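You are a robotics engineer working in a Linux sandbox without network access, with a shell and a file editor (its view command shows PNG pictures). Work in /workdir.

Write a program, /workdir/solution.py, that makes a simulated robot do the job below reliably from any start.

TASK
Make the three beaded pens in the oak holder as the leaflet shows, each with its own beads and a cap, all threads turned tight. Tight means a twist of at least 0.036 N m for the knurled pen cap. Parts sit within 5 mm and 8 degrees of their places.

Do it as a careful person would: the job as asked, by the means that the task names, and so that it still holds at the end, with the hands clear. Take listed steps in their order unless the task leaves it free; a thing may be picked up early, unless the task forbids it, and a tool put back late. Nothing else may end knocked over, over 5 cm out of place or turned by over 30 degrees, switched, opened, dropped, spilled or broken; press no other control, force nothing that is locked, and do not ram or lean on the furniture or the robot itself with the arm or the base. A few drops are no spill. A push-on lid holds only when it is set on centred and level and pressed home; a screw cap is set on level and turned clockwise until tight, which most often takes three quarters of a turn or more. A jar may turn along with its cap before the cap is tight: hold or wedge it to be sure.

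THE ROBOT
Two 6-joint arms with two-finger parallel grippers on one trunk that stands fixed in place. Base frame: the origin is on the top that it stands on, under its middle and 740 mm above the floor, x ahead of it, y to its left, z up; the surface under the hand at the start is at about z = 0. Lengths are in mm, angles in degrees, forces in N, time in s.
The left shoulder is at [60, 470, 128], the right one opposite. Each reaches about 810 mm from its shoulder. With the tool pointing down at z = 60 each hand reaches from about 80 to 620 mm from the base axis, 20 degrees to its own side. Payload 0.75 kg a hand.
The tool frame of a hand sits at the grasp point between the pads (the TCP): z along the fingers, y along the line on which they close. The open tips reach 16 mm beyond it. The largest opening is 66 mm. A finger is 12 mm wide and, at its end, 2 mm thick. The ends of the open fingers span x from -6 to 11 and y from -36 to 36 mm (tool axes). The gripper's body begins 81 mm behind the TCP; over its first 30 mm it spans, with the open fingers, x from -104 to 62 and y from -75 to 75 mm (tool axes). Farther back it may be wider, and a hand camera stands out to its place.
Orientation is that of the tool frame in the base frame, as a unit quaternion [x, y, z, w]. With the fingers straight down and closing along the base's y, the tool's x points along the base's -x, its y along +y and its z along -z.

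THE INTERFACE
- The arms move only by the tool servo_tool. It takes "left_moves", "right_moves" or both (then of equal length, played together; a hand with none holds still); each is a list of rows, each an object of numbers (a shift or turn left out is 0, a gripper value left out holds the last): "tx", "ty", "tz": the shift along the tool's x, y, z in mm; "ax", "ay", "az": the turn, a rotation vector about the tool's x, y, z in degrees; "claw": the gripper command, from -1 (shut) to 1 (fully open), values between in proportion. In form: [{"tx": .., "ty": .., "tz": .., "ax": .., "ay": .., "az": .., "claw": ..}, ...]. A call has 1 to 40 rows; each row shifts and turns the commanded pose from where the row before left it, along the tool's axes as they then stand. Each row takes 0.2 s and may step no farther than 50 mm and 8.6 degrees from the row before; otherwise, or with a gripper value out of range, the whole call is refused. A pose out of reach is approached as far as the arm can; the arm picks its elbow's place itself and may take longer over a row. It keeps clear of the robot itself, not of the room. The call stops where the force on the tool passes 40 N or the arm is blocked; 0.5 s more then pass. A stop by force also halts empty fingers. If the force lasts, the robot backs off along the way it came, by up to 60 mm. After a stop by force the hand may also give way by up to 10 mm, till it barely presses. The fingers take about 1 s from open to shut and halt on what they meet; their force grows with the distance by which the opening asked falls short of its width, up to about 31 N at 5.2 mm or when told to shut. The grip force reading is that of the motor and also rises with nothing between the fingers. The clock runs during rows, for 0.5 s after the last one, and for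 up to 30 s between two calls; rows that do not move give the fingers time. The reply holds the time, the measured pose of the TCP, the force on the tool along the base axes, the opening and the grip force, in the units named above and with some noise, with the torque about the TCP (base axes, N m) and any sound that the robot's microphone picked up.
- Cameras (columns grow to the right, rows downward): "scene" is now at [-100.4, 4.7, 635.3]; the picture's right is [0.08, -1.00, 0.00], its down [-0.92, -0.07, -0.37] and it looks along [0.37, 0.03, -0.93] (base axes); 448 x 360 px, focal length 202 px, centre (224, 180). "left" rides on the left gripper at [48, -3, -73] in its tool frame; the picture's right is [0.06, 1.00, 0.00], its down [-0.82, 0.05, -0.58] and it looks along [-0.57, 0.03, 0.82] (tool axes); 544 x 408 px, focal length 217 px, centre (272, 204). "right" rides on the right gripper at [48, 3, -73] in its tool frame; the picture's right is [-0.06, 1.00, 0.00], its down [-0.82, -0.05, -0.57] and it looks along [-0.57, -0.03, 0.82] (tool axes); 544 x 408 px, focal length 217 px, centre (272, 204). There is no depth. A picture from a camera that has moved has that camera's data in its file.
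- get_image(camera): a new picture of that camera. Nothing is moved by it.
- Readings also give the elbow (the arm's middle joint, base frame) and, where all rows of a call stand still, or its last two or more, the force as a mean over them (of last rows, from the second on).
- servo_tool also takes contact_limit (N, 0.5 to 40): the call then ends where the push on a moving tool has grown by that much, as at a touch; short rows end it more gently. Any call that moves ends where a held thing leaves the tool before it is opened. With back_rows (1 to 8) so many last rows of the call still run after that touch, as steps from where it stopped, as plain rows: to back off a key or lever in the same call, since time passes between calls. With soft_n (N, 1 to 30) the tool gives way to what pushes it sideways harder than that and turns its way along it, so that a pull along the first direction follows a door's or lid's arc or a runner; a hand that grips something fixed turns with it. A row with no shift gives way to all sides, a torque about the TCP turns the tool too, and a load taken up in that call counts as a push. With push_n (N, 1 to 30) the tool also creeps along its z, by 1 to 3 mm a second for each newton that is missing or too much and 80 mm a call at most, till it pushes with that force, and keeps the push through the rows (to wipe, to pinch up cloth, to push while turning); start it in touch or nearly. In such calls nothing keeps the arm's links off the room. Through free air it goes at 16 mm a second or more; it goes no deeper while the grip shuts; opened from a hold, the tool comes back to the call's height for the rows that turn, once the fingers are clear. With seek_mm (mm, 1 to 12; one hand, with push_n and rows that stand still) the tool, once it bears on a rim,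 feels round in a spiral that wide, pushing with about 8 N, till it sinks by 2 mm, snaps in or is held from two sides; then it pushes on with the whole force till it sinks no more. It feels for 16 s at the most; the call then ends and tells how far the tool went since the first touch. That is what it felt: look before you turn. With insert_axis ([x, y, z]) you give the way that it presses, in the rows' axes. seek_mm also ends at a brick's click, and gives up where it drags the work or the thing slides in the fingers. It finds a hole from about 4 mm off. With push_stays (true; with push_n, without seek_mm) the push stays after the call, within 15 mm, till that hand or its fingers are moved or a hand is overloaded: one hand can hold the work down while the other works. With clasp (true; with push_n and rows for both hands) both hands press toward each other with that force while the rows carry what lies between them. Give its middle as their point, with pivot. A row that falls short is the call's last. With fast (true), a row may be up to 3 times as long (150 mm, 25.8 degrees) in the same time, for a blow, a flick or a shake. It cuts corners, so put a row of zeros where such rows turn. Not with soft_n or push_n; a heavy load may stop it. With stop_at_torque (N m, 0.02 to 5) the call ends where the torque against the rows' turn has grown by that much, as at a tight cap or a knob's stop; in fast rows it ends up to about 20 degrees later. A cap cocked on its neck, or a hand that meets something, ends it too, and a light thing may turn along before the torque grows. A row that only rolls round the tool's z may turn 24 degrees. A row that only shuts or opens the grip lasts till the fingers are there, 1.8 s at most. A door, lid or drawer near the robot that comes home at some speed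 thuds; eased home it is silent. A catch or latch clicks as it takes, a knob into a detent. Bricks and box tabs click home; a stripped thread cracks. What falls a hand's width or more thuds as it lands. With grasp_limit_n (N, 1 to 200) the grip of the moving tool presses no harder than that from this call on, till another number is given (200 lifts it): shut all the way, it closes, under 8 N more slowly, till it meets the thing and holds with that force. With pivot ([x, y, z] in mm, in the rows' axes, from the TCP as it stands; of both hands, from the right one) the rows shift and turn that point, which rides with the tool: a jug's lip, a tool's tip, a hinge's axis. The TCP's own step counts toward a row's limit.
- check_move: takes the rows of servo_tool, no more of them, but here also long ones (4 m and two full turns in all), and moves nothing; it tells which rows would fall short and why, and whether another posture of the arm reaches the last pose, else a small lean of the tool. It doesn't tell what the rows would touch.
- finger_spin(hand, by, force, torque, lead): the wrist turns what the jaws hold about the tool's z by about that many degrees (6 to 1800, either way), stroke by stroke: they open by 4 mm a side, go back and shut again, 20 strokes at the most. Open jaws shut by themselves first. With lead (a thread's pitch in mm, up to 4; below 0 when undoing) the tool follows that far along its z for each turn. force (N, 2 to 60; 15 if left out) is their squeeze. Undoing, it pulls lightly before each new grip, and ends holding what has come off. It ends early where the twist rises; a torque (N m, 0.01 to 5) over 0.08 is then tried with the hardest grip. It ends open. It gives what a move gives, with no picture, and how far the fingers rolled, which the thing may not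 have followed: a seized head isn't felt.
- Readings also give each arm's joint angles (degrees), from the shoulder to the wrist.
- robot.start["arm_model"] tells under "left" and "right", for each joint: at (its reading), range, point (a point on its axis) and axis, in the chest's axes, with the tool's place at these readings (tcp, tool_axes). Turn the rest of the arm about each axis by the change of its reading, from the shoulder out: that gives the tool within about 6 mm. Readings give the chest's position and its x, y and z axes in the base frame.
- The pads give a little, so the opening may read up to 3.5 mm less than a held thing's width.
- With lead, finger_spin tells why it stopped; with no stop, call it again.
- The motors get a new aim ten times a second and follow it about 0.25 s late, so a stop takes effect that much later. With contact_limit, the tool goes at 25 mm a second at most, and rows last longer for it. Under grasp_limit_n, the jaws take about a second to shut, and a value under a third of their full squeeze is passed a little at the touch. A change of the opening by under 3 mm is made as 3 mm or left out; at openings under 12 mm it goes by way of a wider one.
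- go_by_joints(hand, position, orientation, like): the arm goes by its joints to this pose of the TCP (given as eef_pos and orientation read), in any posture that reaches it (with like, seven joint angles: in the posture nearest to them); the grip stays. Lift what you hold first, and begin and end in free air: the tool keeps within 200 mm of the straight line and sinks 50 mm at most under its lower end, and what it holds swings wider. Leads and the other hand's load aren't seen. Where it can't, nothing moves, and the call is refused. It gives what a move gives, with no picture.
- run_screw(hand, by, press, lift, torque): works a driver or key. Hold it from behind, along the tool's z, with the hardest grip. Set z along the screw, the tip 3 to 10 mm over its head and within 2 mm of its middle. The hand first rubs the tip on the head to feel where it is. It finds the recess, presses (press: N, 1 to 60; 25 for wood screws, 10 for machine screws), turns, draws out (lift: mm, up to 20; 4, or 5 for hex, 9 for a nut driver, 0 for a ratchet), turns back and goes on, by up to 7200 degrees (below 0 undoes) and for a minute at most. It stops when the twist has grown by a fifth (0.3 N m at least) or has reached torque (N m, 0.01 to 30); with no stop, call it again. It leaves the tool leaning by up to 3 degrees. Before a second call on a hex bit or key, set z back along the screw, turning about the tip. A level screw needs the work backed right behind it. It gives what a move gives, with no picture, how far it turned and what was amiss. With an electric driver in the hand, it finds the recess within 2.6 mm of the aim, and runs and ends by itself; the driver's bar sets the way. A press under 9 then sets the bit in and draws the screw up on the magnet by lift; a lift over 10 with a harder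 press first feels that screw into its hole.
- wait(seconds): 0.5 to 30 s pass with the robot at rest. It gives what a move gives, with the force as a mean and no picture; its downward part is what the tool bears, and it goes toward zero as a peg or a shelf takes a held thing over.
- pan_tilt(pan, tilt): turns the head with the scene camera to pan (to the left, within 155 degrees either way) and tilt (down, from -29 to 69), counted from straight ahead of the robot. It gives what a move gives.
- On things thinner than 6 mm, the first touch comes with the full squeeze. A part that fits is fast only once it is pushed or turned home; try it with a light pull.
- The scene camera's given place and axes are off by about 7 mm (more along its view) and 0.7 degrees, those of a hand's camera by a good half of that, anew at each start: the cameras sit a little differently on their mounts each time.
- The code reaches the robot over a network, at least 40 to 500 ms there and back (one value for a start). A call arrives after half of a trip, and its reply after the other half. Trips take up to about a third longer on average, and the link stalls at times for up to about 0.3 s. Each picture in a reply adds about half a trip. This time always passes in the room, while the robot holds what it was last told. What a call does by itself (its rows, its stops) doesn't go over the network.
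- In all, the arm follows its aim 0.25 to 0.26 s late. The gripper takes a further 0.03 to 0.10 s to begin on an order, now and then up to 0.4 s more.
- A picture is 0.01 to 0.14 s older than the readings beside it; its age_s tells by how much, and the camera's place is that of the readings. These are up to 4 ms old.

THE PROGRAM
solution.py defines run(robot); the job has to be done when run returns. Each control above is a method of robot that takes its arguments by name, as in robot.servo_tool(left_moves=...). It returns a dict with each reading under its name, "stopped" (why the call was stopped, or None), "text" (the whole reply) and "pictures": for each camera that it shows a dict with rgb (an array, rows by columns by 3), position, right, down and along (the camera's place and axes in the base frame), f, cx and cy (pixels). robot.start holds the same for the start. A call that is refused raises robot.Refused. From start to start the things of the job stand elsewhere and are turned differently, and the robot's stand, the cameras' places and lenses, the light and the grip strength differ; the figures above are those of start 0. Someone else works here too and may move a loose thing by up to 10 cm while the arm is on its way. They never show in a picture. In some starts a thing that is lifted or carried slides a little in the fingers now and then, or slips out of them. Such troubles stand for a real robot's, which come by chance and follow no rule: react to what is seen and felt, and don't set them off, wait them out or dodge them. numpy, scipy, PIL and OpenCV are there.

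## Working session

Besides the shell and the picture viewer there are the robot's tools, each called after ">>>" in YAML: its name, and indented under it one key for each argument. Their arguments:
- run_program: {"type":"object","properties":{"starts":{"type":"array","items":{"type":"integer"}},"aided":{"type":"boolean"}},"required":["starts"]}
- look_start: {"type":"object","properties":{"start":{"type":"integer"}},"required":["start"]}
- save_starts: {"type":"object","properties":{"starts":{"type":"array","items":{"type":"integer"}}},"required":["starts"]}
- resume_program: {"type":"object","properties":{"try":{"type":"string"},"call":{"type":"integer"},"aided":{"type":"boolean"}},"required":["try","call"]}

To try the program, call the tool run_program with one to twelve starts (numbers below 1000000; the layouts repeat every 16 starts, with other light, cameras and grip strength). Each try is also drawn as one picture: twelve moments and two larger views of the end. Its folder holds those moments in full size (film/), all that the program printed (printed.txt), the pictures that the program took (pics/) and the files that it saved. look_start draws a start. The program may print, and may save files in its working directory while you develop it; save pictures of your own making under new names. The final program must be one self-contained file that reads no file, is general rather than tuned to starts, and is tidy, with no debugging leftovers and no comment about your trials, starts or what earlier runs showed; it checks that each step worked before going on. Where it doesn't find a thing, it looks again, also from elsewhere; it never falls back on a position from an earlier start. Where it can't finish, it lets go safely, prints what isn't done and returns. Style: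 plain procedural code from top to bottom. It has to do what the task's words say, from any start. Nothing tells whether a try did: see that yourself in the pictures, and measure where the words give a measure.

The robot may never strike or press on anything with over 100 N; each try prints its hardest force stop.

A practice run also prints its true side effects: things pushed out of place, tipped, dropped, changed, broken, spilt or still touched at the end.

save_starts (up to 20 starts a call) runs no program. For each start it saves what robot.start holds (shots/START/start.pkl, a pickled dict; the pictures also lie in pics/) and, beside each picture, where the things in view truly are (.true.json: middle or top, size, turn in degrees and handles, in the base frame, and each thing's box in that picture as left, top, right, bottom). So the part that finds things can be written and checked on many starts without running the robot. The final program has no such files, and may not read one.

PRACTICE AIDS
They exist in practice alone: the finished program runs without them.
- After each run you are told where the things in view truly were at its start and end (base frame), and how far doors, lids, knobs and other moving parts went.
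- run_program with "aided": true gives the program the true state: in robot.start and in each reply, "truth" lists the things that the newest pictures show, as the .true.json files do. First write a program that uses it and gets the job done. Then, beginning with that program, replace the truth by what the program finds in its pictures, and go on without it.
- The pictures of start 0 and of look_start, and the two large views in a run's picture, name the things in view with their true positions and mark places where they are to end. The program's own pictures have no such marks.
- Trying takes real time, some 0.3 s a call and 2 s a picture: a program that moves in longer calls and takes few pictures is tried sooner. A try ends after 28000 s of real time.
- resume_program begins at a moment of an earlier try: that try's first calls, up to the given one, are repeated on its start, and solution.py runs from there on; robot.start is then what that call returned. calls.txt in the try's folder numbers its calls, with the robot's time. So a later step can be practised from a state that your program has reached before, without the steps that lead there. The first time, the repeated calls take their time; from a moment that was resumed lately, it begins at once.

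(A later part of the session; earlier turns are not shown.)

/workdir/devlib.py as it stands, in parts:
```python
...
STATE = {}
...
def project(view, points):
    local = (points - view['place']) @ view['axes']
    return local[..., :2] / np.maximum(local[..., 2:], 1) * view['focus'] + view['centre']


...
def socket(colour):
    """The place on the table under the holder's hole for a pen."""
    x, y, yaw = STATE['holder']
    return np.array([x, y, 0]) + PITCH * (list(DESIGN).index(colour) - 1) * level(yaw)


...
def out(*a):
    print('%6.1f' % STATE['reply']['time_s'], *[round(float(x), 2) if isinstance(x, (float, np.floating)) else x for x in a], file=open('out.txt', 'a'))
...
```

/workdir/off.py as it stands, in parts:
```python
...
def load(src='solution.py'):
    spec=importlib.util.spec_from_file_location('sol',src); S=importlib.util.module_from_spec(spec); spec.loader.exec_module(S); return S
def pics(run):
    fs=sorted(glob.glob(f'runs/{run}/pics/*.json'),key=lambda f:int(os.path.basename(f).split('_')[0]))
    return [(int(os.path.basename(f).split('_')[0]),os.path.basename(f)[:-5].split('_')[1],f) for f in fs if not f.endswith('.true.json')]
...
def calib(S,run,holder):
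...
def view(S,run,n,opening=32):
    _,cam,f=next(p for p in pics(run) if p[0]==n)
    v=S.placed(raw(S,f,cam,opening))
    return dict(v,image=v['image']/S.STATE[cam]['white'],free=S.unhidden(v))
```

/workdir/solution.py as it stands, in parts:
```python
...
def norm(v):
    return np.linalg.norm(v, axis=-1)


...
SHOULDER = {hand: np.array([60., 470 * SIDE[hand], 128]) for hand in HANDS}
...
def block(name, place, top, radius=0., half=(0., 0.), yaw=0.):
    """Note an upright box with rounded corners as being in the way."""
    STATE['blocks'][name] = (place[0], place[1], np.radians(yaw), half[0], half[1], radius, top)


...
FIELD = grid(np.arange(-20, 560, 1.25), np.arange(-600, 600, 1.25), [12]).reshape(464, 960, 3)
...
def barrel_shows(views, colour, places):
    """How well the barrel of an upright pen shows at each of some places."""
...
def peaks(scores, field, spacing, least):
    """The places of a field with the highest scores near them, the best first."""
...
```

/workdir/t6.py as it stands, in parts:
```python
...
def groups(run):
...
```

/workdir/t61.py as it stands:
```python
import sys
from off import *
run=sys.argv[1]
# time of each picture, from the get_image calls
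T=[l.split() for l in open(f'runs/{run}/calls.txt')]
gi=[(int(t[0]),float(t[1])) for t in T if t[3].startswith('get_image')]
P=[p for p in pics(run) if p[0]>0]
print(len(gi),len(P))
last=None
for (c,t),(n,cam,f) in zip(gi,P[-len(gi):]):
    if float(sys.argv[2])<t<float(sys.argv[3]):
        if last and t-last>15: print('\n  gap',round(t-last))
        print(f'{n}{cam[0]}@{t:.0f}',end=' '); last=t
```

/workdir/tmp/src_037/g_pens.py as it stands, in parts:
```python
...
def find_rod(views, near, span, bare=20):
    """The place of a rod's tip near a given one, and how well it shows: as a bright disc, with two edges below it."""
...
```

```bash
cd /workdir; grep keep runs/041_start37/out.txt | cut -c8-200 | sort -s -k4,4n; grep -v -E "keep|arrive" runs/041_start37/out.txt | head
```

```text
keep 0 press 0 shut -0.4 stroke [ 2.31  0.81 -2.4  -6.91] side [0.52 1.22 1.36 1.4 ]
keep 0 press 0 shut -2.1 stroke [-0.6   0.77 -1.43 -1.8 ] side [1.23 1.51 1.26 0.46]
keep 0 press 0 shut -0.9 stroke [ 1.1   1.52 -2.5  -7.02] side [1.04 1.35 1.01 0.94]
keep 0 press 0 shut -0.8 stroke [ 0.48  0.83  0.29 -4.59] side [2.04 1.5  1.49 0.56]
keep 0 press 0 shut -1.1 stroke [ 0.62  0.96 -1.34 -2.98] side [0.39 1.4  1.41 1.03]
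keep 0 press 0 shut -2.5 stroke [ 1.16  1.47 -2.14 -2.75] side [0.87 0.64 1.4  1.22]
keep 0 press 0 shut -1.8 stroke [ 1.22  0.08 -4.7  -7.28] side [0.56 1.72 0.53 0.75]
keep 0 press 0 shut -2.1 stroke [-3.79 -0.31 -1.42 -3.49] side [0.86 0.98 0.55 1.44]
keep 0 press 0 shut -2.3 stroke [-4.07 -0.26 -1.16 -3.75] side [0.5  1.12 0.86 1.1 ]
keep 0 press 0 shut -1.3 stroke [ 0.98  0.07 -3.53 -2.72] side [0.86 1.78 1.27 1.39]
keep 0 press 0 shut -1.6 stroke [ 0.18  0.81 -1.09 -1.5 ] side [0.97 0.8  1.14 0.63]
keep 0 press 0 shut -0.4 stroke [ 1.7   1.19 -1.47 -1.8 ] side [0.56 1.17 1.19 0.55]
keep 1 press 2 shut -1.7 stroke [-4.31 -1.33 -1.65 -5.  ] side [0.72 1.06 1.84 1.9 ]
keep 1 press 2 shut -1.7 stroke [-1.85 -0.16 -1.34 -7.06] side [0.05 1.37 0.37 0.37]
keep 1 press 2 shut -3.1 stroke [-5.4   1.39 -4.4  -6.19] side [0.46 1.17 0.82 1.26]
keep 1 press 2 shut -3.7 stroke [-4.1  -0.09 -2.52 -3.6 ] side [0.39 1.02 1.34 1.28]
keep 1 press 2 shut -2.1 stroke [-2.89 -1.7  -1.81 -4.29] side [0.89 0.85 2.62 1.28]
keep 1 press 2 shut -2.0 stroke [-0.89 -1.   -1.6  -7.39] side [0.47 1.28 0.78 1.11]
keep 1 press 2 shut -1.1 stroke [-3.99 -3.4  -1.28 -0.68] side [0.28 1.06 1.45 0.89]
keep 1 press 2 shut -2.7 stroke [-2.57 -1.93 -0.57 -8.55] side [2.28 1.45 2.04 2.04]
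keep 1 press 2 shut -1.9 stroke [-4.29 -2.55  0.68 -4.44] side [0.54 1.42 1.81 1.05]
keep 1 press 2 shut -3.1 stroke [-5.85 -1.86 -0.36 -2.03] side [1.83 1.69 1.71 1.32]
keep 1 press 2 shut -1.3 stroke [-2.29 -0.82 -2.04 -5.25] side [0.63 1.05 2.08 0.68]
keep 1 press 2 shut -2.1 stroke [-3.08  0.88 -3.03 -1.88] side [1.18 1.29 0.95 0.95]
keep 1 press 3.5 shut -5.4 stroke [-4.61 -3.   -1.47 -4.45] side [0.6  0.88 0.11 0.55]
keep 1 press 3.5 shut -6.2 stroke [-5.29 -2.9   1.9  -1.51] side [0.43 1.31 1.21 1.47]
keep 1 press 3.5 shut -1.8 stroke [-6.52 -4.19 -5.3  -7.4 ] side [1.19 0.53 1.28 0.87]
keep 1 press 3.5 shut -1.6 stroke [-5.2  -1.7  -1.4  -8.09] side [0.72 1.13 1.65 1.1 ]
keep 1 press 3.5 shut -2.7 stroke [-5.8  -5.77 -3.67 -5.66] side [0.33 0.26 0.48 0.96]
keep 1 press 3.5 shut -4.1 stroke [-5.9  -1.42 -2.61 -4.69] side [1.   1.74 0.35 0.73]
keep 1 press 3.5 shut -2.5 stroke [-5.79 -3.28 -0.68 -6.63] side [0.59 0.86 0.59 1.42]
keep 1 press 3.5 shut -1.5 stroke [-3.9  -1.71 -3.09 -8.72] side [0.54 1.32 0.57 0.63]
keep 1 press 3.5 shut -1.8 stroke [-5.52 -3.61 -3.33 -3.43] side [0.42 0.58 1.62 0.88]
keep 1 press 3.5 shut -2.0 stroke [-6.72 -0.36 -4.08 -7.44] side [0.8  0.86 1.47 0.51]
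keep 1 press 3.5 shut -1.6 stroke [-1.92 -2.75 -5.55 -9.51] side [0.58 1.69 0.88 1.85]
keep 1 press 3.5 shut -2.6 stroke [-4.29 -3.9  -1.7  -5.27] side [0.61 1.33 1.85 0.76]
2544.6 real 957.02 cpu 1.55 pics 0 moves 316
```

```bash
cd /workdir; cp tmp/final_038.py solution.py
python t61.py 038_start58 60 480; cat > t65.py <<'E'
from off import *
np.set_printoptions(precision=2,suppress=True,linewidth=200)
S=load(); run='038_start58'
calib(S,run,[258,94,-139])
P=[p for p in pics(run) if p[0]>0 and p[1]!='scene']
ns=[p[0] for p in P[18:34]]; print(ns)
vs=[view(S,run,n,66) for n in ns]
field=S.FIELD[::2,::2]+48*S.UP
S.block('left foot',S.SHOULDER['left'],190,104)
for c in S.DESIGN:
    sc=cv2.GaussianBlur(S.barrel_shows(vs,c,field.reshape(-1,3)).reshape(field.shape[:2]),(0,0),1)
    print(c,[(p[:2].round().tolist(),round(float(sc[(S.norm(field-p)<.1)][0]),2)) for p in S.peaks(sc,field,21,.15)])
E
python t65.py
```

```text
464 464
40r@66 42r@68 44r@70 47r@72 49r@74 52r@80 54r@82 56r@84 62l@98 65l@99 67l@101 70l@109 72l@112 75l@119 77l@121 79l@123 84r@130 86r@131 89r@133 92r@141 94r@144 97r@150 99r@153 101r@155 106l@162 
  gap 19
110l@181 112l@182 114l@184 123l@196 135l@210 137l@212 139l@213 142l@216 144l@218 146l@219 151l@230 153l@231 155l@232 158l@235 160l@237 162l@239 165l@241 167l@244 169l@251 171l@253 174l@255 178r@262 180r@264 182r@266 185r@273 187r@276 189r@283 191r@285 193r@287 198l@295 
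  gap 19
202l@314 204l@315 206l@316 212l@328 214l@329 216l@330 219l@335 221l@337 223l@339 225l@340 227l@343 230l@350 232l@352 234l@354 238r@361 240r@363 243r@370 245r@372 247r@375 249r@382 251r@384 253r@386 258l@394 
  gap 16
261l@410 263l@411 265l@413 273l@426 
  gap 18
284l@444 286l@445 288l@446 291l@454 293l@455 295l@456 303l@469 [62, 65, 67, 70, 72, 75, 77, 79, 84, 86, 89, 92, 94, 97, 99, 101]
pink [([368.0, 292.0], 0.89), ([258.0, 578.0], 0.39), ([315.0, 598.0], 0.19), ([352.0, -275.0], 0.16), ([360.0, -308.0], 0.15), ([500.0, 52.0], 0.15)]
teal [([370.0, 412.0], 0.72), ([302.0, 555.0], 0.32), ([330.0, 592.0], 0.29), ([275.0, 598.0], 0.19), ([495.0, 28.0], 0.17)]
purple [([370.0, 352.0], 0.85), ([240.0, 598.0], 0.3), ([298.0, 578.0], 0.26), ([288.0, -200.0], 0.16)]
```

```bash
cd /workdir; cat > t66.py <<'E'
from off import *
np.set_printoptions(precision=2,suppress=True,linewidth=200)
S=load(); run='038_start58'
calib(S,run,[258,94,-139])
for ns in ([151,153,155],[212,214,216],[261,263,265]):
    vs=[view(S,run,n,32) for n in ns]
    near=np.array([370.,412,151])
    for span in (7,12):
        tip,score=S.find_rod(vs,near,span)
        print(ns,span,tip,round(score,2),S.barrel_shows(vs,'teal',(tip-69*S.UP)[None]-22*S.UP), [S.barrel_shows([v],'teal',(tip-69*S.UP)[None]-22*S.UP)[0].round(2) for v in vs])
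E
python t66.py; P=runs/038_start58/pics; python mont.py $P/151_left.png $P/153_left.png $P/155_left.png $P/202_left.png $P/204_left.png $P/206_left.png $P/212_left.png $P/214_left.png $P/216_left.png $P/261_left.png $P/263_left.png $P/265_left.png -c 3 -s 1.2 -k 120 10 440 230; grep -hE "^ *[0-9.]+ pen " runs/03[567]_*/out.txt | head -5; sed -n 40,62p src/g_pens.py
```

```text
[151, 153, 155] 7 [362.6 404.6 147.2] 0.0 [0.] [np.float64(0.0), np.float64(0.0), np.float64(0.0)]
[151, 153, 155] 12 [357.6 399.6 147.2] 0.0 [0.] [np.float64(0.0), np.float64(0.0), np.float64(0.0)]
[212, 214, 216] 7 [362.6 404.6 147.2] 0.0 [0.] [np.float64(0.0), np.float64(0.0), np.float64(0.0)]
[212, 214, 216] 12 [357.6 399.6 147.2] 0.0 [0.] [np.float64(0.0), np.float64(0.0), np.float64(0.0)]
[261, 263, 265] 7 [370.6 413.4 147.2] 1.22 [0.8] [np.float64(0.65), np.float64(0.69), np.float64(0.7)]
[261, 263, 265] 12 [370.7 413.4 147.2] 1.21 [0.81] [np.float64(0.65), np.float64(0.69), np.float64(0.7)]
 190.4 pen pink
 190.4 pen teal
 190.4 pen purple
 158.5 pen pink
 158.5 pen teal
def fetch_pen(colour):
    """Draw a pen out of its block. Returns the hand and its lean."""
    name = colour + ' pen'
    while STATE['pens'][colour]:
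        near = STATE['pens'][colour].pop(0)
        hand = use(nearer(near))
        lean = least_lean(hand, socket(colour) + 170 * UP, (12, 20, 29))
        spots = [HELD] + [spot + spot_at(lean, PEN_HALF) - HELD for spot in rod_spots(lean)]
        axes = choose(hand, near + PEN_GRIP * UP, spots, any_yaw(lean), 32, [name])
        tag('pen ' + colour)  #DEV
        views = rod_views(hand, near + (PEN_GRIP + PEN_HALF) * UP, axes, lean, 32)
        tip, score = find_rod(views, near + (PEN_GRIP + PEN_HALF) * UP, 7)
        centre = tip - PEN_HALF * UP
        out('look at pen', colour, tip - near, score, barrel_shows(views, colour, centre[None] - 22 * UP), err(name, centre))  #DEV
        if score > 1.2 and barrel_shows(views, colour, centre[None] - 22 * UP)[0] > .3:
            travel(hand, viewpoint(hand, centre, axes, spot_at(lean, 88)), 32)
            del STATE['blocks'][name]
            drive(hand, straight(hand, read_joints(hand), viewpoint(hand, centre, axes, spot_at(lean, 20)), 20))
            grasp(hand, centre, axes, 'pen', 60)
            STATE[hand]['load'] = HELD + np.linspace(-PEN_HALF, 30, 6)[:, None] * STATE[hand]['up']
            return hand, lean
    raise Trouble('the %s pen was not found' % colour)
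```

View /workdir/tmp/m.png

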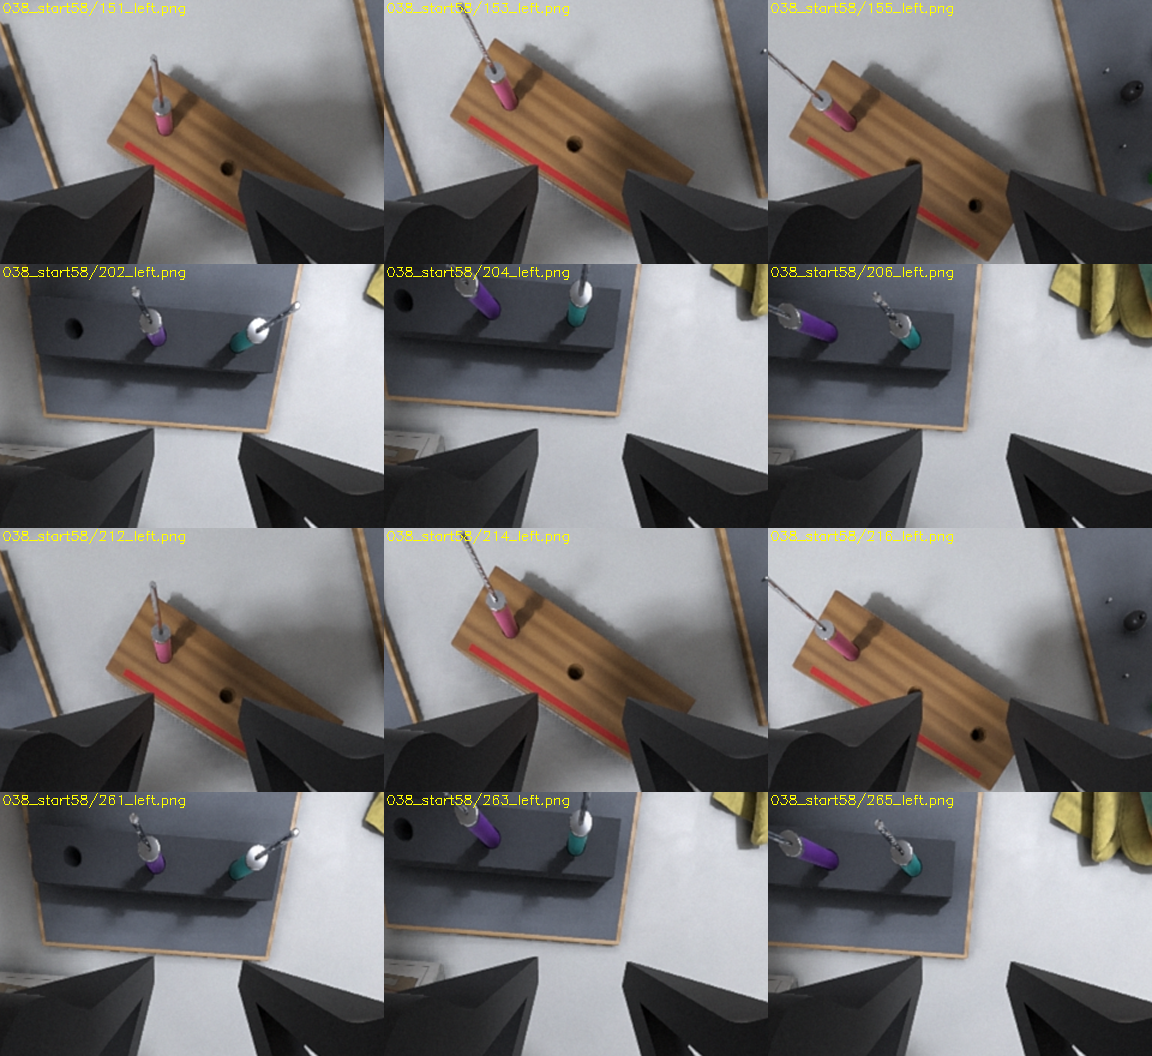

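```bash
cd /workdir; grep -H "look at pen" runs/03[3567]_*/out.txt | sed 's/runs.//; s/.out.txt://' | python -c "
import sys,re
L=[]
for l in sys.stdin:
    m=re.search(r'\] ([\d.-]+) \[',l); L.append((float(m.group(1)),l.strip()[:170]))
for s,l in sorted(L)[:22]: print(l)
print(len(L))"; grep -n "out(" src/g_pens.py; grep -hE "PEN IN|pen is in|pen in" runs/03[3567]_*/out.txt | head -3; cat > t66.py <<'E'
from off import *
np.set_printoptions(precision=2,suppress=True,linewidth=200)
S=load(); run='038_start58'
calib(S,run,[258,94,-139])
for ns in ([135,137,139],[142,144,146],[202,204,206],[261,263,265]):
    vs=[view(S,run,n,32) for n in ns]
    near=np.array([370.,412,151])
    tip,score=S.find_rod(vs,near,7)
    print(ns,tip,round(score,2),S.barrel_shows(vs,'teal',(tip-69*S.UP)[None]-22*S.UP),[S.project(v,tip).round() for v in vs])
S.STATE['done']={}
for ns in ([151,153,155],[212,214,216]):
    vs=[view(S,run,n,32) for n in ns]
    print('absent',S.find_rod(vs,S.socket('teal')+143*S.UP,7))
E
python t66.py
```

```text
036_start18 327.9 look at pen purple [ -0.8   2.  148.7] 1.36 [0.91] ('err', array([ 2.6 , -0.59, -2.3 ]), 0)
035_start18 335.9 look at pen purple [ -0.5   1.2 149.1] 1.37 [0.91] ('err', array([ 2.6 , -0.54, -1.9 ]), 0)
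035_start27 223.9 look at pen pink [  1.9  -0.3 147.6] 1.37 [0.91] ('err', array([-0.23,  0.54, -3.4 ]), 0)
035_start20 333.8 look at pen purple [  1.3   1.5 150.2] 1.4 [0.91] ('err', array([ 1.09, -0.39, -0.8 ]), 0)
037_start40 294.5 look at pen purple [ -0.8  -0.7 149.9] 1.4 [0.91] ('err', array([ 3.87, -2.87, -1.1 ]), 0)
033_start3 290.5 look at pen purple [  1.4   0.6 149.5] 1.42 [0.91] ('err', array([-1.35, -0.27, -1.5 ]), 0)
037_start34 283.5 look at pen purple [  0.2   1.8 147.6] 1.45 [0.91] ('err', array([-2.59,  2.75, -3.4 ]), 0)
035_start27 293.8 look at pen teal [  2.2  -0.2 148.4] 1.47 [0.82] ('err', array([-0.67,  0.64, -2.6 ]), 0)
037_start42 225.2 look at pen teal [  1.6   0.1 148.4] 1.55 [0.77] ('err', array([ 0.98,  0.7 , -2.6 ]), 0)
037_start44 227.2 look at pen teal [ -2.2   0.4 149.9] 1.55 [0.73] ('err', array([-1.48,  1.16, -1.1 ]), 0)
033_start5 204.3 look at pen pink [  1.6   0.7 149.5] 1.56 [0.86] ('err', array([ 0.78,  0.28, -1.5 ]), 0)
035_start21 200.5 look at pen pink [  1.    0.4 149.1] 1.57 [0.91] ('err', array([ 1.21, -0.26, -1.9 ]), 0)
037_start37 195.5 look at pen pink [  0.7   0.6 149.1] 1.58 [0.91] ('err', array([ 1.28,  0.01, -1.9 ]), 0)
037_start42 272.5 look at pen purple [  1.4  -0.1 147.6] 1.58 [0.91] ('err', array([ 1.11,  0.5 , -3.4 ]), 0)
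033_start12 236.9 look at pen teal [  0.   -0.3 149.1] 1.63 [0.78] ('err', array([-0.22,  0.95, -1.9 ]), 0)
035_start24 288.4 look at pen purple [  1.1  -2.6 152.1] 1.63 [0.91] ('err', array([ 3.92, -1.82,  1.1 ]), 0)
037_start39 227.9 look at pen pink [  4.7   2.9 149.5] 1.64 [0.9] ('err', array([ 0.05,  0.97, -1.5 ]), 0)
037_start43 223.4 look at pen teal [  2.2  -1.  147.6] 1.65 [0.71] ('err', array([ 0.19, -0.08, -3.4 ]), 0)
035_start27 351.6 look at pen purple [ -0.8  -0.2 148. ] 1.67 [0.91] ('err', array([-0.8 ,  0.64, -3.  ]), 0)
036_start28 283.4 look at pen purple [ -1.2   0.2 151. ] 1.67 [0.91] ('err', array([-0.43,  0.74,  0.  ]), 0)
037_start47 276.2 look at pen teal [  4.9  -0.4 149.1] 1.67 [0.85] ('err', array([ 7.69,  0.05, -1.9 ]), 0)
035_start31 186.1 look at pen pink [ -1.6  -4.2 148. ] 1.69 [0.88] ('err', array([ 3.74, -0.71, -3.  ]), 0)
139
36:    out('   rod terms', scores[:, best] / len(views))  #DEV
53:        out('look at pen', colour, tip - near, score, barrel_shows(views, colour, centre[None] - 22 * UP), err(name, centre))  #DEV
82:        out('insert', pose(hand)[0] - true_pose(hand, goal)[0])  #DEV
98:    out('PEN IN', colour, _ - socket(colour), score)  #DEV
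 259.3 PEN IN pink [  0.   -0.1 142.3] 2.14
 318.6 PEN IN teal [ -0.2  -0.1 142.2] 2.16
 389.3 PEN IN purple [ -0.2  -0.3 142.2] 1.83
[135, 137, 139] [375.4 405.4 147.2] 0.0 [0.] [array([684., 426.]), array([643., 403.]), array([585., 428.])]
[142, 144, 146] [371.2 413.5 147.6] 1.18 [0.79] [array([364.,  55.]), array([294.,  -3.]), array([213.,  36.])]
[202, 204, 206] [370.3 413.6 147.2] 1.04 [0.81] [array([368.,  44.]), array([293.,  -7.]), array([211.,  36.])]
[261, 263, 265] [370.6 413.4 147.2] 1.22 [0.8] [array([366.,  43.]), array([292.,  -4.]), array([212.,  37.])]
absent (array([254.62, 100.81, 144.8 ]), np.float64(0.7032681291275565))
absent (array([255.72, 101.31, 143.  ]), np.float64(0.6483192557306817))
```

```bash
cd /workdir; cat > t67.py <<'E'
import re,glob,numpy as np
np.set_printoptions(precision=2,suppress=True,linewidth=200)
L=[(f.split('/')[1],l) for f in glob.glob('runs/03[67]_*/out.txt') for l in open(f)]
def show(name,pat,low=True,n=8):
    V=[(tuple(map(float,m.groups())),r,l.strip()) for r,l in L for m in [re.search(pat,l)] if m]
    if not V: print(name,'none'); return
    A=np.array([v[0] for v in V]); print(name,len(V))
    for k in range(A.shape[1]): print('   ',np.sort(A[:,k])[:n] if low else np.sort(A[:,k])[::-1][:n],'median',np.median(A[:,k]))
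show('pen in',r'PEN IN \w+ \[.*\] ([\d.]+)')
show('threaded beads',r'THREADED (?!cap)\w+ ([\d.]+) ([\d.]+)',n=16)
show('top bead',r'top bead \[.*?\] ([\d.]+) ([\d.]+) rod')
show('bare rod',r'\d rod \[.*?\] ([\d.]+)')
show('holder',r'find holder \[.*\] ([\d.]+)')
show('hover',r'hover \[.*?\] ([\d.]+) ([\d.]+)')
show('pull',r'pull test ([\d.]+) ([\d.]+)',n=10)
print([l for r,l in L if 'calib' in l or ' rest' in l][:3])
V=[(float(m.group(1)),float(m.group(2)),r,l.strip()[:150]) for r,l in L for m in [re.search(r"examine \w+ \[.*?\] clear ([\d.]+) colour ([\d.]+).*array\(\[(.*?)\]\)",l)] if m and np.linalg.norm(np.array(eval(m.group(3)))[:2])<6]
print('examine',len(V))
for v in sorted(V)[:8]: print(v)
for v in sorted(V,key=lambda v:v[1])[:6]: print(v)
E
python t67.py; grep -n "out(" src/c_see.py src/h_thread.py | cut -c1-200; head -12 runs/037_start32/out.txt | cut -c1-200
```

```text
pen in 72
    [1.55 1.58 1.6  1.63 1.7  1.72 1.72 1.75] median 1.995
threaded beads 225
    [0.37 0.49 0.49 0.5  0.5  0.51 0.57 0.58 0.6  0.77 0.78 0.79 0.79 0.8  0.8  0.81] median 0.95
    [0.   0.   0.   0.   0.   0.   0.   0.   0.   0.87 0.89 0.91 0.94 0.95 0.95 0.96] median 1.0
top bead 256
    [0.72 0.75 0.78 0.78 0.79 0.79 0.79 0.79] median 0.95
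    [0.73 0.85 0.9  0.9  0.91 0.93 0.94 0.95] median 1.0
bare rod 330
    [1.18 1.21 1.24 1.25 1.28 1.28 1.29 1.3 ] median 1.705
holder 192
    [62. 63. 64. 68. 68. 69. 69. 70.] median 78.0
hover 331
    [0.66 0.72 0.72 0.74 0.74 0.76 0.76 0.77] median 1.05
    [0.56 0.71 0.76 0.77 0.91 0.91 0.94 0.94] median 1.0
pull 104
    [0. 0. 0. 0. 0. 0. 0. 0. 0. 0.] median 0.0
    [0. 0. 0. 0. 0. 0. 0. 0. 0. 0.] median 0.915
[]
examine 327
(0.58, 1.0, '036_start24', "1155.6 examine blue [ 335.5 -254.6   18.8] clear 0.58 colour 1.0 [-0.06  0.86  0.5 ] -0.0 [0. 0. 1.] ('err', array([ 1.09, -3.65,  2.8 ]), 90)")
(0.64, 1.0, '037_start44', "524.9 examine white [ 324.4 -265.1   18.6] clear 0.64 colour 1.0 [ 0.82 -0.27  0.5 ] 0.11 [0. 0. 1.] ('err', array([ 3.59, -0.44,  2.6 ]), 90)")
(0.74, 1.0, '036_start21', "1791.5 examine cap [203.25 268.65   8.4 ] clear 0.74 colour 1.0 [-0.16 -0.2   0.97] 0.19 [0. 0. 1.] ('err', array([0.44, 0.13, 0.4 ]), 0)")
(0.76, 1.0, '037_start43', "1521.3 examine cap [119.2  282.15   8.8 ] clear 0.76 colour 1.0 [-0.15  0.62  0.77] 0.39 [0. 0. 1.] ('err', array([-0.74, -0.95,  0.8 ]), 0)")
(0.77, 1.0, '036_start36', "1812.2 examine cap [163.45 230.7    9.8 ] clear 0.77 colour 1.0 [ 0.17 -0.2   0.97] 0.21 [0. 0. 1.] ('err', array([1.7 , 1.81, 1.8 ]), 0)")
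(0.79, 1.0, '036_start21', "519.5 examine green [ 121.1 -348.6   15.4] clear 0.79 colour 1.0 [0.09 0.15 0.98] 0.42 [0. 0. 1.] ('err', array([-0.64,  0.4 ,  7.4 ]), 0)")
(0.79, 1.0, '036_start38', "505.5 examine green [ 182.95 -219.4     8.  ] clear 0.79 colour 1.0 [-0.03  0.08  1.  ] 0.6 [1.   0.06 0.  ] ('err', array([-1.32, -0.75,  0.  ]), 180")
(0.79, 1.0, '036_start41', "1599.2 examine cap [ 76.85 122.2   14.8 ] clear 0.79 colour 1.0 [-0.25 -0.06  0.97] 0.14 [0. 0. 1.] ('err', array([-1.32, -0.04,  6.8 ]), 0)")
(1.3, 0.66, '036_start35', "1399.6 examine cap [271.8 233.7  14. ] clear 1.3 colour 0.66 [ 0.   -0.09  1.  ] 0.16 [0. 0. 1.] ('err', array([-1.08, -0.37, -2.  ]), 0)")
(1.29, 0.7, '037_start35', "1328.0 examine cap [274.  217.7  17.8] clear 1.29 colour 0.7 [ 0.44 -0.69  0.57] 0.16 [-0.44  0.9   0.  ] ('err', array([-1.56, -1.37,  2.8 ]), 90)")
(1.19, 0.83, '037_start39', "1168.2 examine cap [283.25 162.15  18.8 ] clear 1.19 colour 0.83 [0. 0. 1.] 0.08 [0. 0. 1.] ('err', array([-2.48, -0.67,  2.8 ]), 0)")
(1.28, 0.88, '036_start38', "1950.9 examine cap [255.4 245.   18.8] clear 1.28 colour 0.88 [0. 0. 1.] 0.12 [0. 0. 1.] ('err', array([-3.15, -2.3 ,  2.8 ]), 0)")
(1.2, 0.93, '037_start35', "899.5 examine cap [199.7 212.8  19. ] clear 1.2 colour 0.93 [ 0.12 -0.12  0.98] 0.08 [0. 0. 1.] ('err', array([-0.87, -2.02,  3.  ]), 0)")
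(0.93, 0.93, '037_start47', "783.0 examine orange [ 186.85 -141.65    7.4 ] clear 0.93 colour 0.93 [-0.23  0.44  0.87] -0.01 [0.97 0.24 0.  ] ('err', array([ 0.16, -0.72, -1.6 ]),")
src/c_see.py:256:        out('find holder', holder - last, agreeing)  #DEV
src/c_see.py:381:        out('scene holder', holder, tshow('holder'))  #DEV
src/c_see.py:389:        out('adjust', holder, rest, count, *[STATE[h][k] for h in HANDS for k in ('zero', 'shift', 'eye', 'spread')])  #DEV
src/h_thread.py:19:    out('   in hand', scores.argmax() / 10 - 7, scores.max() / 3)  #DEV
src/h_thread.py:29:    out('   roll', *max(found))  #DEV
src/h_thread.py:44:        out('rod', tip - socket(colour), score)  #DEV
src/h_thread.py:49:    out('top bead', bead['centre'] - socket(colour), bead['clear'], bead['colour'], 'rod', tip - socket(colour), score, err(colour + ' pen', tip))  #DEV
src/h_thread.py:61:        out('   dip', asked, sunk, pose(hand)[0] - top)  #DEV
src/h_thread.py:85:    out('pull test', low, high, 'from', views[0]['place'] - socket(colour), STATE['holder'][2], tshow(colour + ' pen'))  #DEV
src/h_thread.py:119:        out('peck', kind, 'yaw', heading(axes[:, 0]), 'lean', lean, 'centre', (place + axes @ HELD)[2])  #DEV
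src/h_thread.py:120:        tag('peck ' + kind); look(hand); out('     truth', tshow(colour + ' pen'), err(kind, pose(hand)[0] + pose(hand)[1] @ HELD))  #DEV
src/h_thread.py:138:    out('THREADED', kind, part['clear'], part['colour'], part['centre'] - socket(colour), err(kind, part['centre']))  #DEV
  11.4 scene holder [294. -18.   5.] [('oak pen holder', [284.0, -17.0, 23.0], -175.0, 0)]
 102.3 adjust [282.53 -16.7  184.86] 0.49 125.5 [ 0.69 -0.06  0.12 -1.39 -0.31  1.43] [-0.03  0.53  0.03] [ 48.16   0.61 -75.06] [-0.71  0.09 -0.18] [-0.32 -0.37  0.69  1.18 -0.46 -0.72] [ 0.03 -0.53 
 183.4 find holder [ 0.07 -0.11 -0.  ] 79.0
 183.4 board left 0.69 [306.25 288.75   8.  ] -3.5 []
 183.4 board right 0.72 [ 302.5  -223.75    8.  ] 0.0 []
 183.4 pen pink
 183.4    peaks [(0.88, 362.0, 225.0), (0.34, 318.0, 568.0)]
 183.4    ('err', array([  0.36,  -0.1 , -82.  ]), 0)
 183.4 pen teal
 183.4    peaks [(0.78, 370.0, 345.0), (0.52, 278.0, 560.0), (0.32, 305.0, 515.0)]
 183.4    ('err', array([  0.56,  -0.08, -82.  ]), 0)
 183.4 pen purple
```

```bash
cd /workdir; grep -h " adjust " runs/03[3567]_*/out.txt | sed 's/.*adjust \[[^]]*\] //' | awk '{print $1}' | sort -n | tail -5 | tr '\n' ' '; echo; grep -h " adjust " runs/03[3567]_*/out.txt | sed 's/.*adjust \[[^]]*\] //' | awk '{print $2}' | sort -n | head -5 | tr '\n' ' '; echo; grep -h "pull test" runs/03[567]_*/out.txt | awk '{print $4,$5}' | sort -k2,2n -k1,1n | head -30 | tr '\n' ';'; echo; grep -hE "^ *[0-9.]+ rod \[" runs/03[3567]_*/out.txt | awk '{print $NF}' | sort -n | head -12 | tr '\n' ' '; sed -n 36,52p src/h_thread.py; sed -n 124,143p src/h_thread.py; sed -n 46,58p src/i_caps.py; sed -n 100,126p src/i_caps.py
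```

```text
0.52 0.55 0.56 0.57 0.65 
119.22 119.89 119.94 119.94 121.33 
0.73 0.0;0.78 0.0;0.78 0.0;0.79 0.0;0.79 0.0;0.8 0.0;0.81 0.0;0.82 0.0;0.84 0.0;0.85 0.0;0.85 0.0;0.87 0.0;0.88 0.0;0.88 0.0;0.88 0.0;0.88 0.0;0.89 0.0;0.9 0.0;0.9 0.0;0.92 0.0;0.96 0.0;0.96 0.0;0.97 0.0;0.98 0.0;1.0 0.0;1.0 0.0;1.0 0.0;1.0 0.0;1.0 0.0;1.0 0.0;
0.63 0.77 1.17 1.18 1.19 1.19 1.2 1.21 1.21 1.22 1.22 1.23     return fit_part(views, kind, centre, 4, [centre[2]], upright(kind))


def rod_tip(views, colour):
    """The place of the tip of a pen in the holder, or None. The top bead, if there is one, tells closely where to look."""
    beads = STATE['done'][colour]
    if not beads:
        tip, score = find_rod(views, socket(colour) + ROD_TIP * UP, 5)
        out('rod', tip - socket(colour), score)  #DEV
        return tip if score > 1.1 else None
    bead = on_rod(views, colour, beads[-1], len(beads) - 1)
    span, bare = (1.6, 20) if len(beads) < len(DESIGN[colour]) else (.8, 4)
    tip, score = find_rod(views, np.r_[bead['centre'][:2], ROD_TIP], span, bare)
    out('top bead', bead['centre'] - socket(colour), bead['clear'], bead['colour'], 'rod', tip - socket(colour), score, err(colour + ' pen', tip))  #DEV
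    return tip if fits(bead) else None


    raise Trouble('the %s part does not go onto the rod' % kind)


def put_on(colour, kind):
    """Put a bead or a cap on the rod of a pen."""
    hand = fetch(kind, socket(colour) + 165 * UP)
    bring_onto_rod(hand, kind, colour)
    let_go(hand, 28)


def is_on(colour, kind):
    """Look whether a bead or a cap is the top one on the rod of a pen."""
    tag('is on ' + kind)  #DEV
    part = on_rod(inspect(colour), colour, kind, len(STATE['done'][colour]))
    out('THREADED', kind, part['clear'], part['colour'], part['centre'] - socket(colour), err(kind, part['centre']))  #DEV
    if fits(part):
        STATE['done'][colour].append(kind)
    return fits(part)


    return max(plans, key=lambda plan: plan[0])[1:]


def find_cap(hand, colour):
    """The place of the middle of the cap on a pen."""
    tag('find cap')  #DEV
    cap = on_rod(inspect(colour, hand), colour, 'cap', len(DESIGN[colour]))
    out('cap', cap['centre'] - socket(colour), cap['clear'], cap['colour'], err('cap', cap['centre']))  #DEV
    if not fits(cap):
        raise Trouble('the cap of the %s pen is not there' % colour)
    return np.r_[cap['centre'][:2], CAP_HEIGHT]


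        check_grip(other, 'pen')
        note_hand(other, way[-1])
        turn_cap(hand, stroke, other, colour)
    finally:
        carefully(let_go, hand, 30)
        carefully(park, hand)
        unnote_hand()
        carefully(set_jaws, other, 32)
        carefully(drive, other, way[2::-1])


def close_pen(colour):
    """Put a cap on a pen unless it has one, and turn it tight."""
    if 'cap' not in STATE['done'][colour]:
        STATE['strokes'][colour] = []
        put_on(colour, 'cap')
        if not is_on(colour, 'cap'):
            raise Trouble('the cap did not stay on the %s pen' % colour)
    tighten(colour)


def is_closed(colour):
    """Look whether a pen has its cap, and tell whether that has been turned tight."""
    del STATE['done'][colour][len(DESIGN[colour]):]
    return is_on(colour, 'cap') and is_tight(colour)
```

```bash
cd /workdir; grep -E -B3 -A6 "^ *[0-9.]+ rod \[.*\] 0\.(63|77)" runs/03[3567]_*/out.txt | cut -c1-190; grep -E "^ *[0-9.]+ rod \[.*\] 1\.(1|2)" runs/03[3567]_*/out.txt | cut -c1-100
```

```text
runs/033_start0/out.txt- 891.7 peck black yaw 100.0 lean 29.24 aside 0.0 sunk 12.13 height 152.43 below rim 0.0
runs/033_start0/out.txt- 891.7      truth [('teal pen blank', [284.0, -16.0, 74.0], -31.0, 1)] ('err', array([ 0.05, -0.78,  1.09]), 16)
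runs/033_start0/out.txt- 900.7    rod terms [0.37 0.37 0.03]
runs/033_start0/out.txt: 900.7 rod [  2.6   1.9 140.7] 0.77
runs/033_start0/out.txt- 903.8 find holder [-18.38 -14.54  -1.3 ] 74.0
runs/033_start0/out.txt- 905.9 find holder [-0.18 -0.28  0.03] 74.0
runs/033_start0/out.txt- 914.0    rod terms [0.66 0.91 0.26]
runs/033_start0/out.txt- 914.0 rod [  2.7  -1.1 142.2] 1.84
runs/033_start0/out.txt- 914.0    in hand 0.6 1.93
runs/033_start0/out.txt- 934.4 arrive 9 [-0.03  0.67  0.03]
--
runs/033_start3/out.txt- 392.9 peck purple yaw 100.0 lean 29.62 aside 0.0 sunk 15.59 height 148.12 below rim 0.0
runs/033_start3/out.txt- 392.9      truth [('pink pen blank', [381.0, 34.0, 74.0], 41.0, 1)] ('err', array([-0.63,  1.48, -0.19]), 10)
runs/033_start3/out.txt- 399.5    rod terms [ 0.39  0.27 -0.03]
runs/033_start3/out.txt: 399.5 rod [ -3.   -4.8 145.3] 0.63
runs/033_start3/out.txt- 402.5 find holder [ -8.69 -19.31 -14.02] 66.0
runs/033_start3/out.txt- 404.1 find holder [ 0.28 -0.49  0.01] 74.0
runs/033_start3/out.txt- 410.8    rod terms [0.67 0.62 0.02]
runs/033_start3/out.txt- 410.8 rod [  2.6   0.2 141.1] 1.31
runs/033_start3/out.txt- 410.8    in hand -0.5 2.11
runs/033_start3/out.txt- 423.2 arrive 6 [0.59 0.16 1.46]
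runs/033_start3/out.txt: 582.2 rod [  3.    0.6 140.8] 1.23
runs/033_start3/out.txt: 754.0 rod [  2.9  -0.8 143.4] 1.22
runs/033_start5/out.txt: 462.1 rod [  1.1   3.2 142.3] 1.27
runs/033_start6/out.txt:1153.0 rod [  1.5  -0.5 139.6] 1.29
runs/033_start7/out.txt:1174.8 rod [ -0.5  -0.1 144.1] 1.28
runs/035_start18/out.txt: 566.3 rod [  0.3  -0.1 141.1] 1.2
runs/035_start18/out.txt: 771.3 rod [  0.5   0.  140.7] 1.24
runs/035_start18/out.txt: 834.9 rod [  3.6  -3.4 146. ] 1.27
runs/035_start19/out.txt: 516.2 rod [  1.8   3.3 142.2] 1.22
runs/035_start29/out.txt: 684.0 rod [  1.4   1.  142.6] 1.26
runs/035_start30/out.txt: 355.0 rod [  0.2   1.9 142.6] 1.21
runs/035_start30/out.txt: 384.0 rod [ -0.9   1.  142.3] 1.24
runs/035_start30/out.txt: 402.0 rod [ -1.1   0.9 139.2] 1.26
runs/035_start30/out.txt: 423.0 rod [  0.5   2.6 142.3] 1.19
runs/035_start30/out.txt: 452.0 rod [ -2.9  -0.2 143. ] 1.29
runs/035_start30/out.txt: 474.1 rod [ -2.5   1.2 142.6] 1.28
runs/035_start30/out.txt: 746.8 rod [ -2.4   1.6 143.7] 1.19
runs/035_start30/out.txt: 771.1 rod [ -1.4   1.7 141.9] 1.21
runs/035_start30/out.txt: 792.2 rod [ -2.    1.9 142.6] 1.17
runs/035_start30/out.txt:1127.0 rod [ -0.7  -0.6 140.7] 1.27
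runs/035_start30/out.txt:1319.2 rod [ -0.7  -0.3 141.9] 1.25
runs/035_start30/out.txt:1520.2 rod [ -0.6  -0.5 142.3] 1.27
runs/036_start17/out.txt: 411.0 rod [ -0.6   0.6 142.6] 1.25
runs/036_start17/out.txt: 537.2 rod [  0.5  -0.7 143.6] 1.18
```

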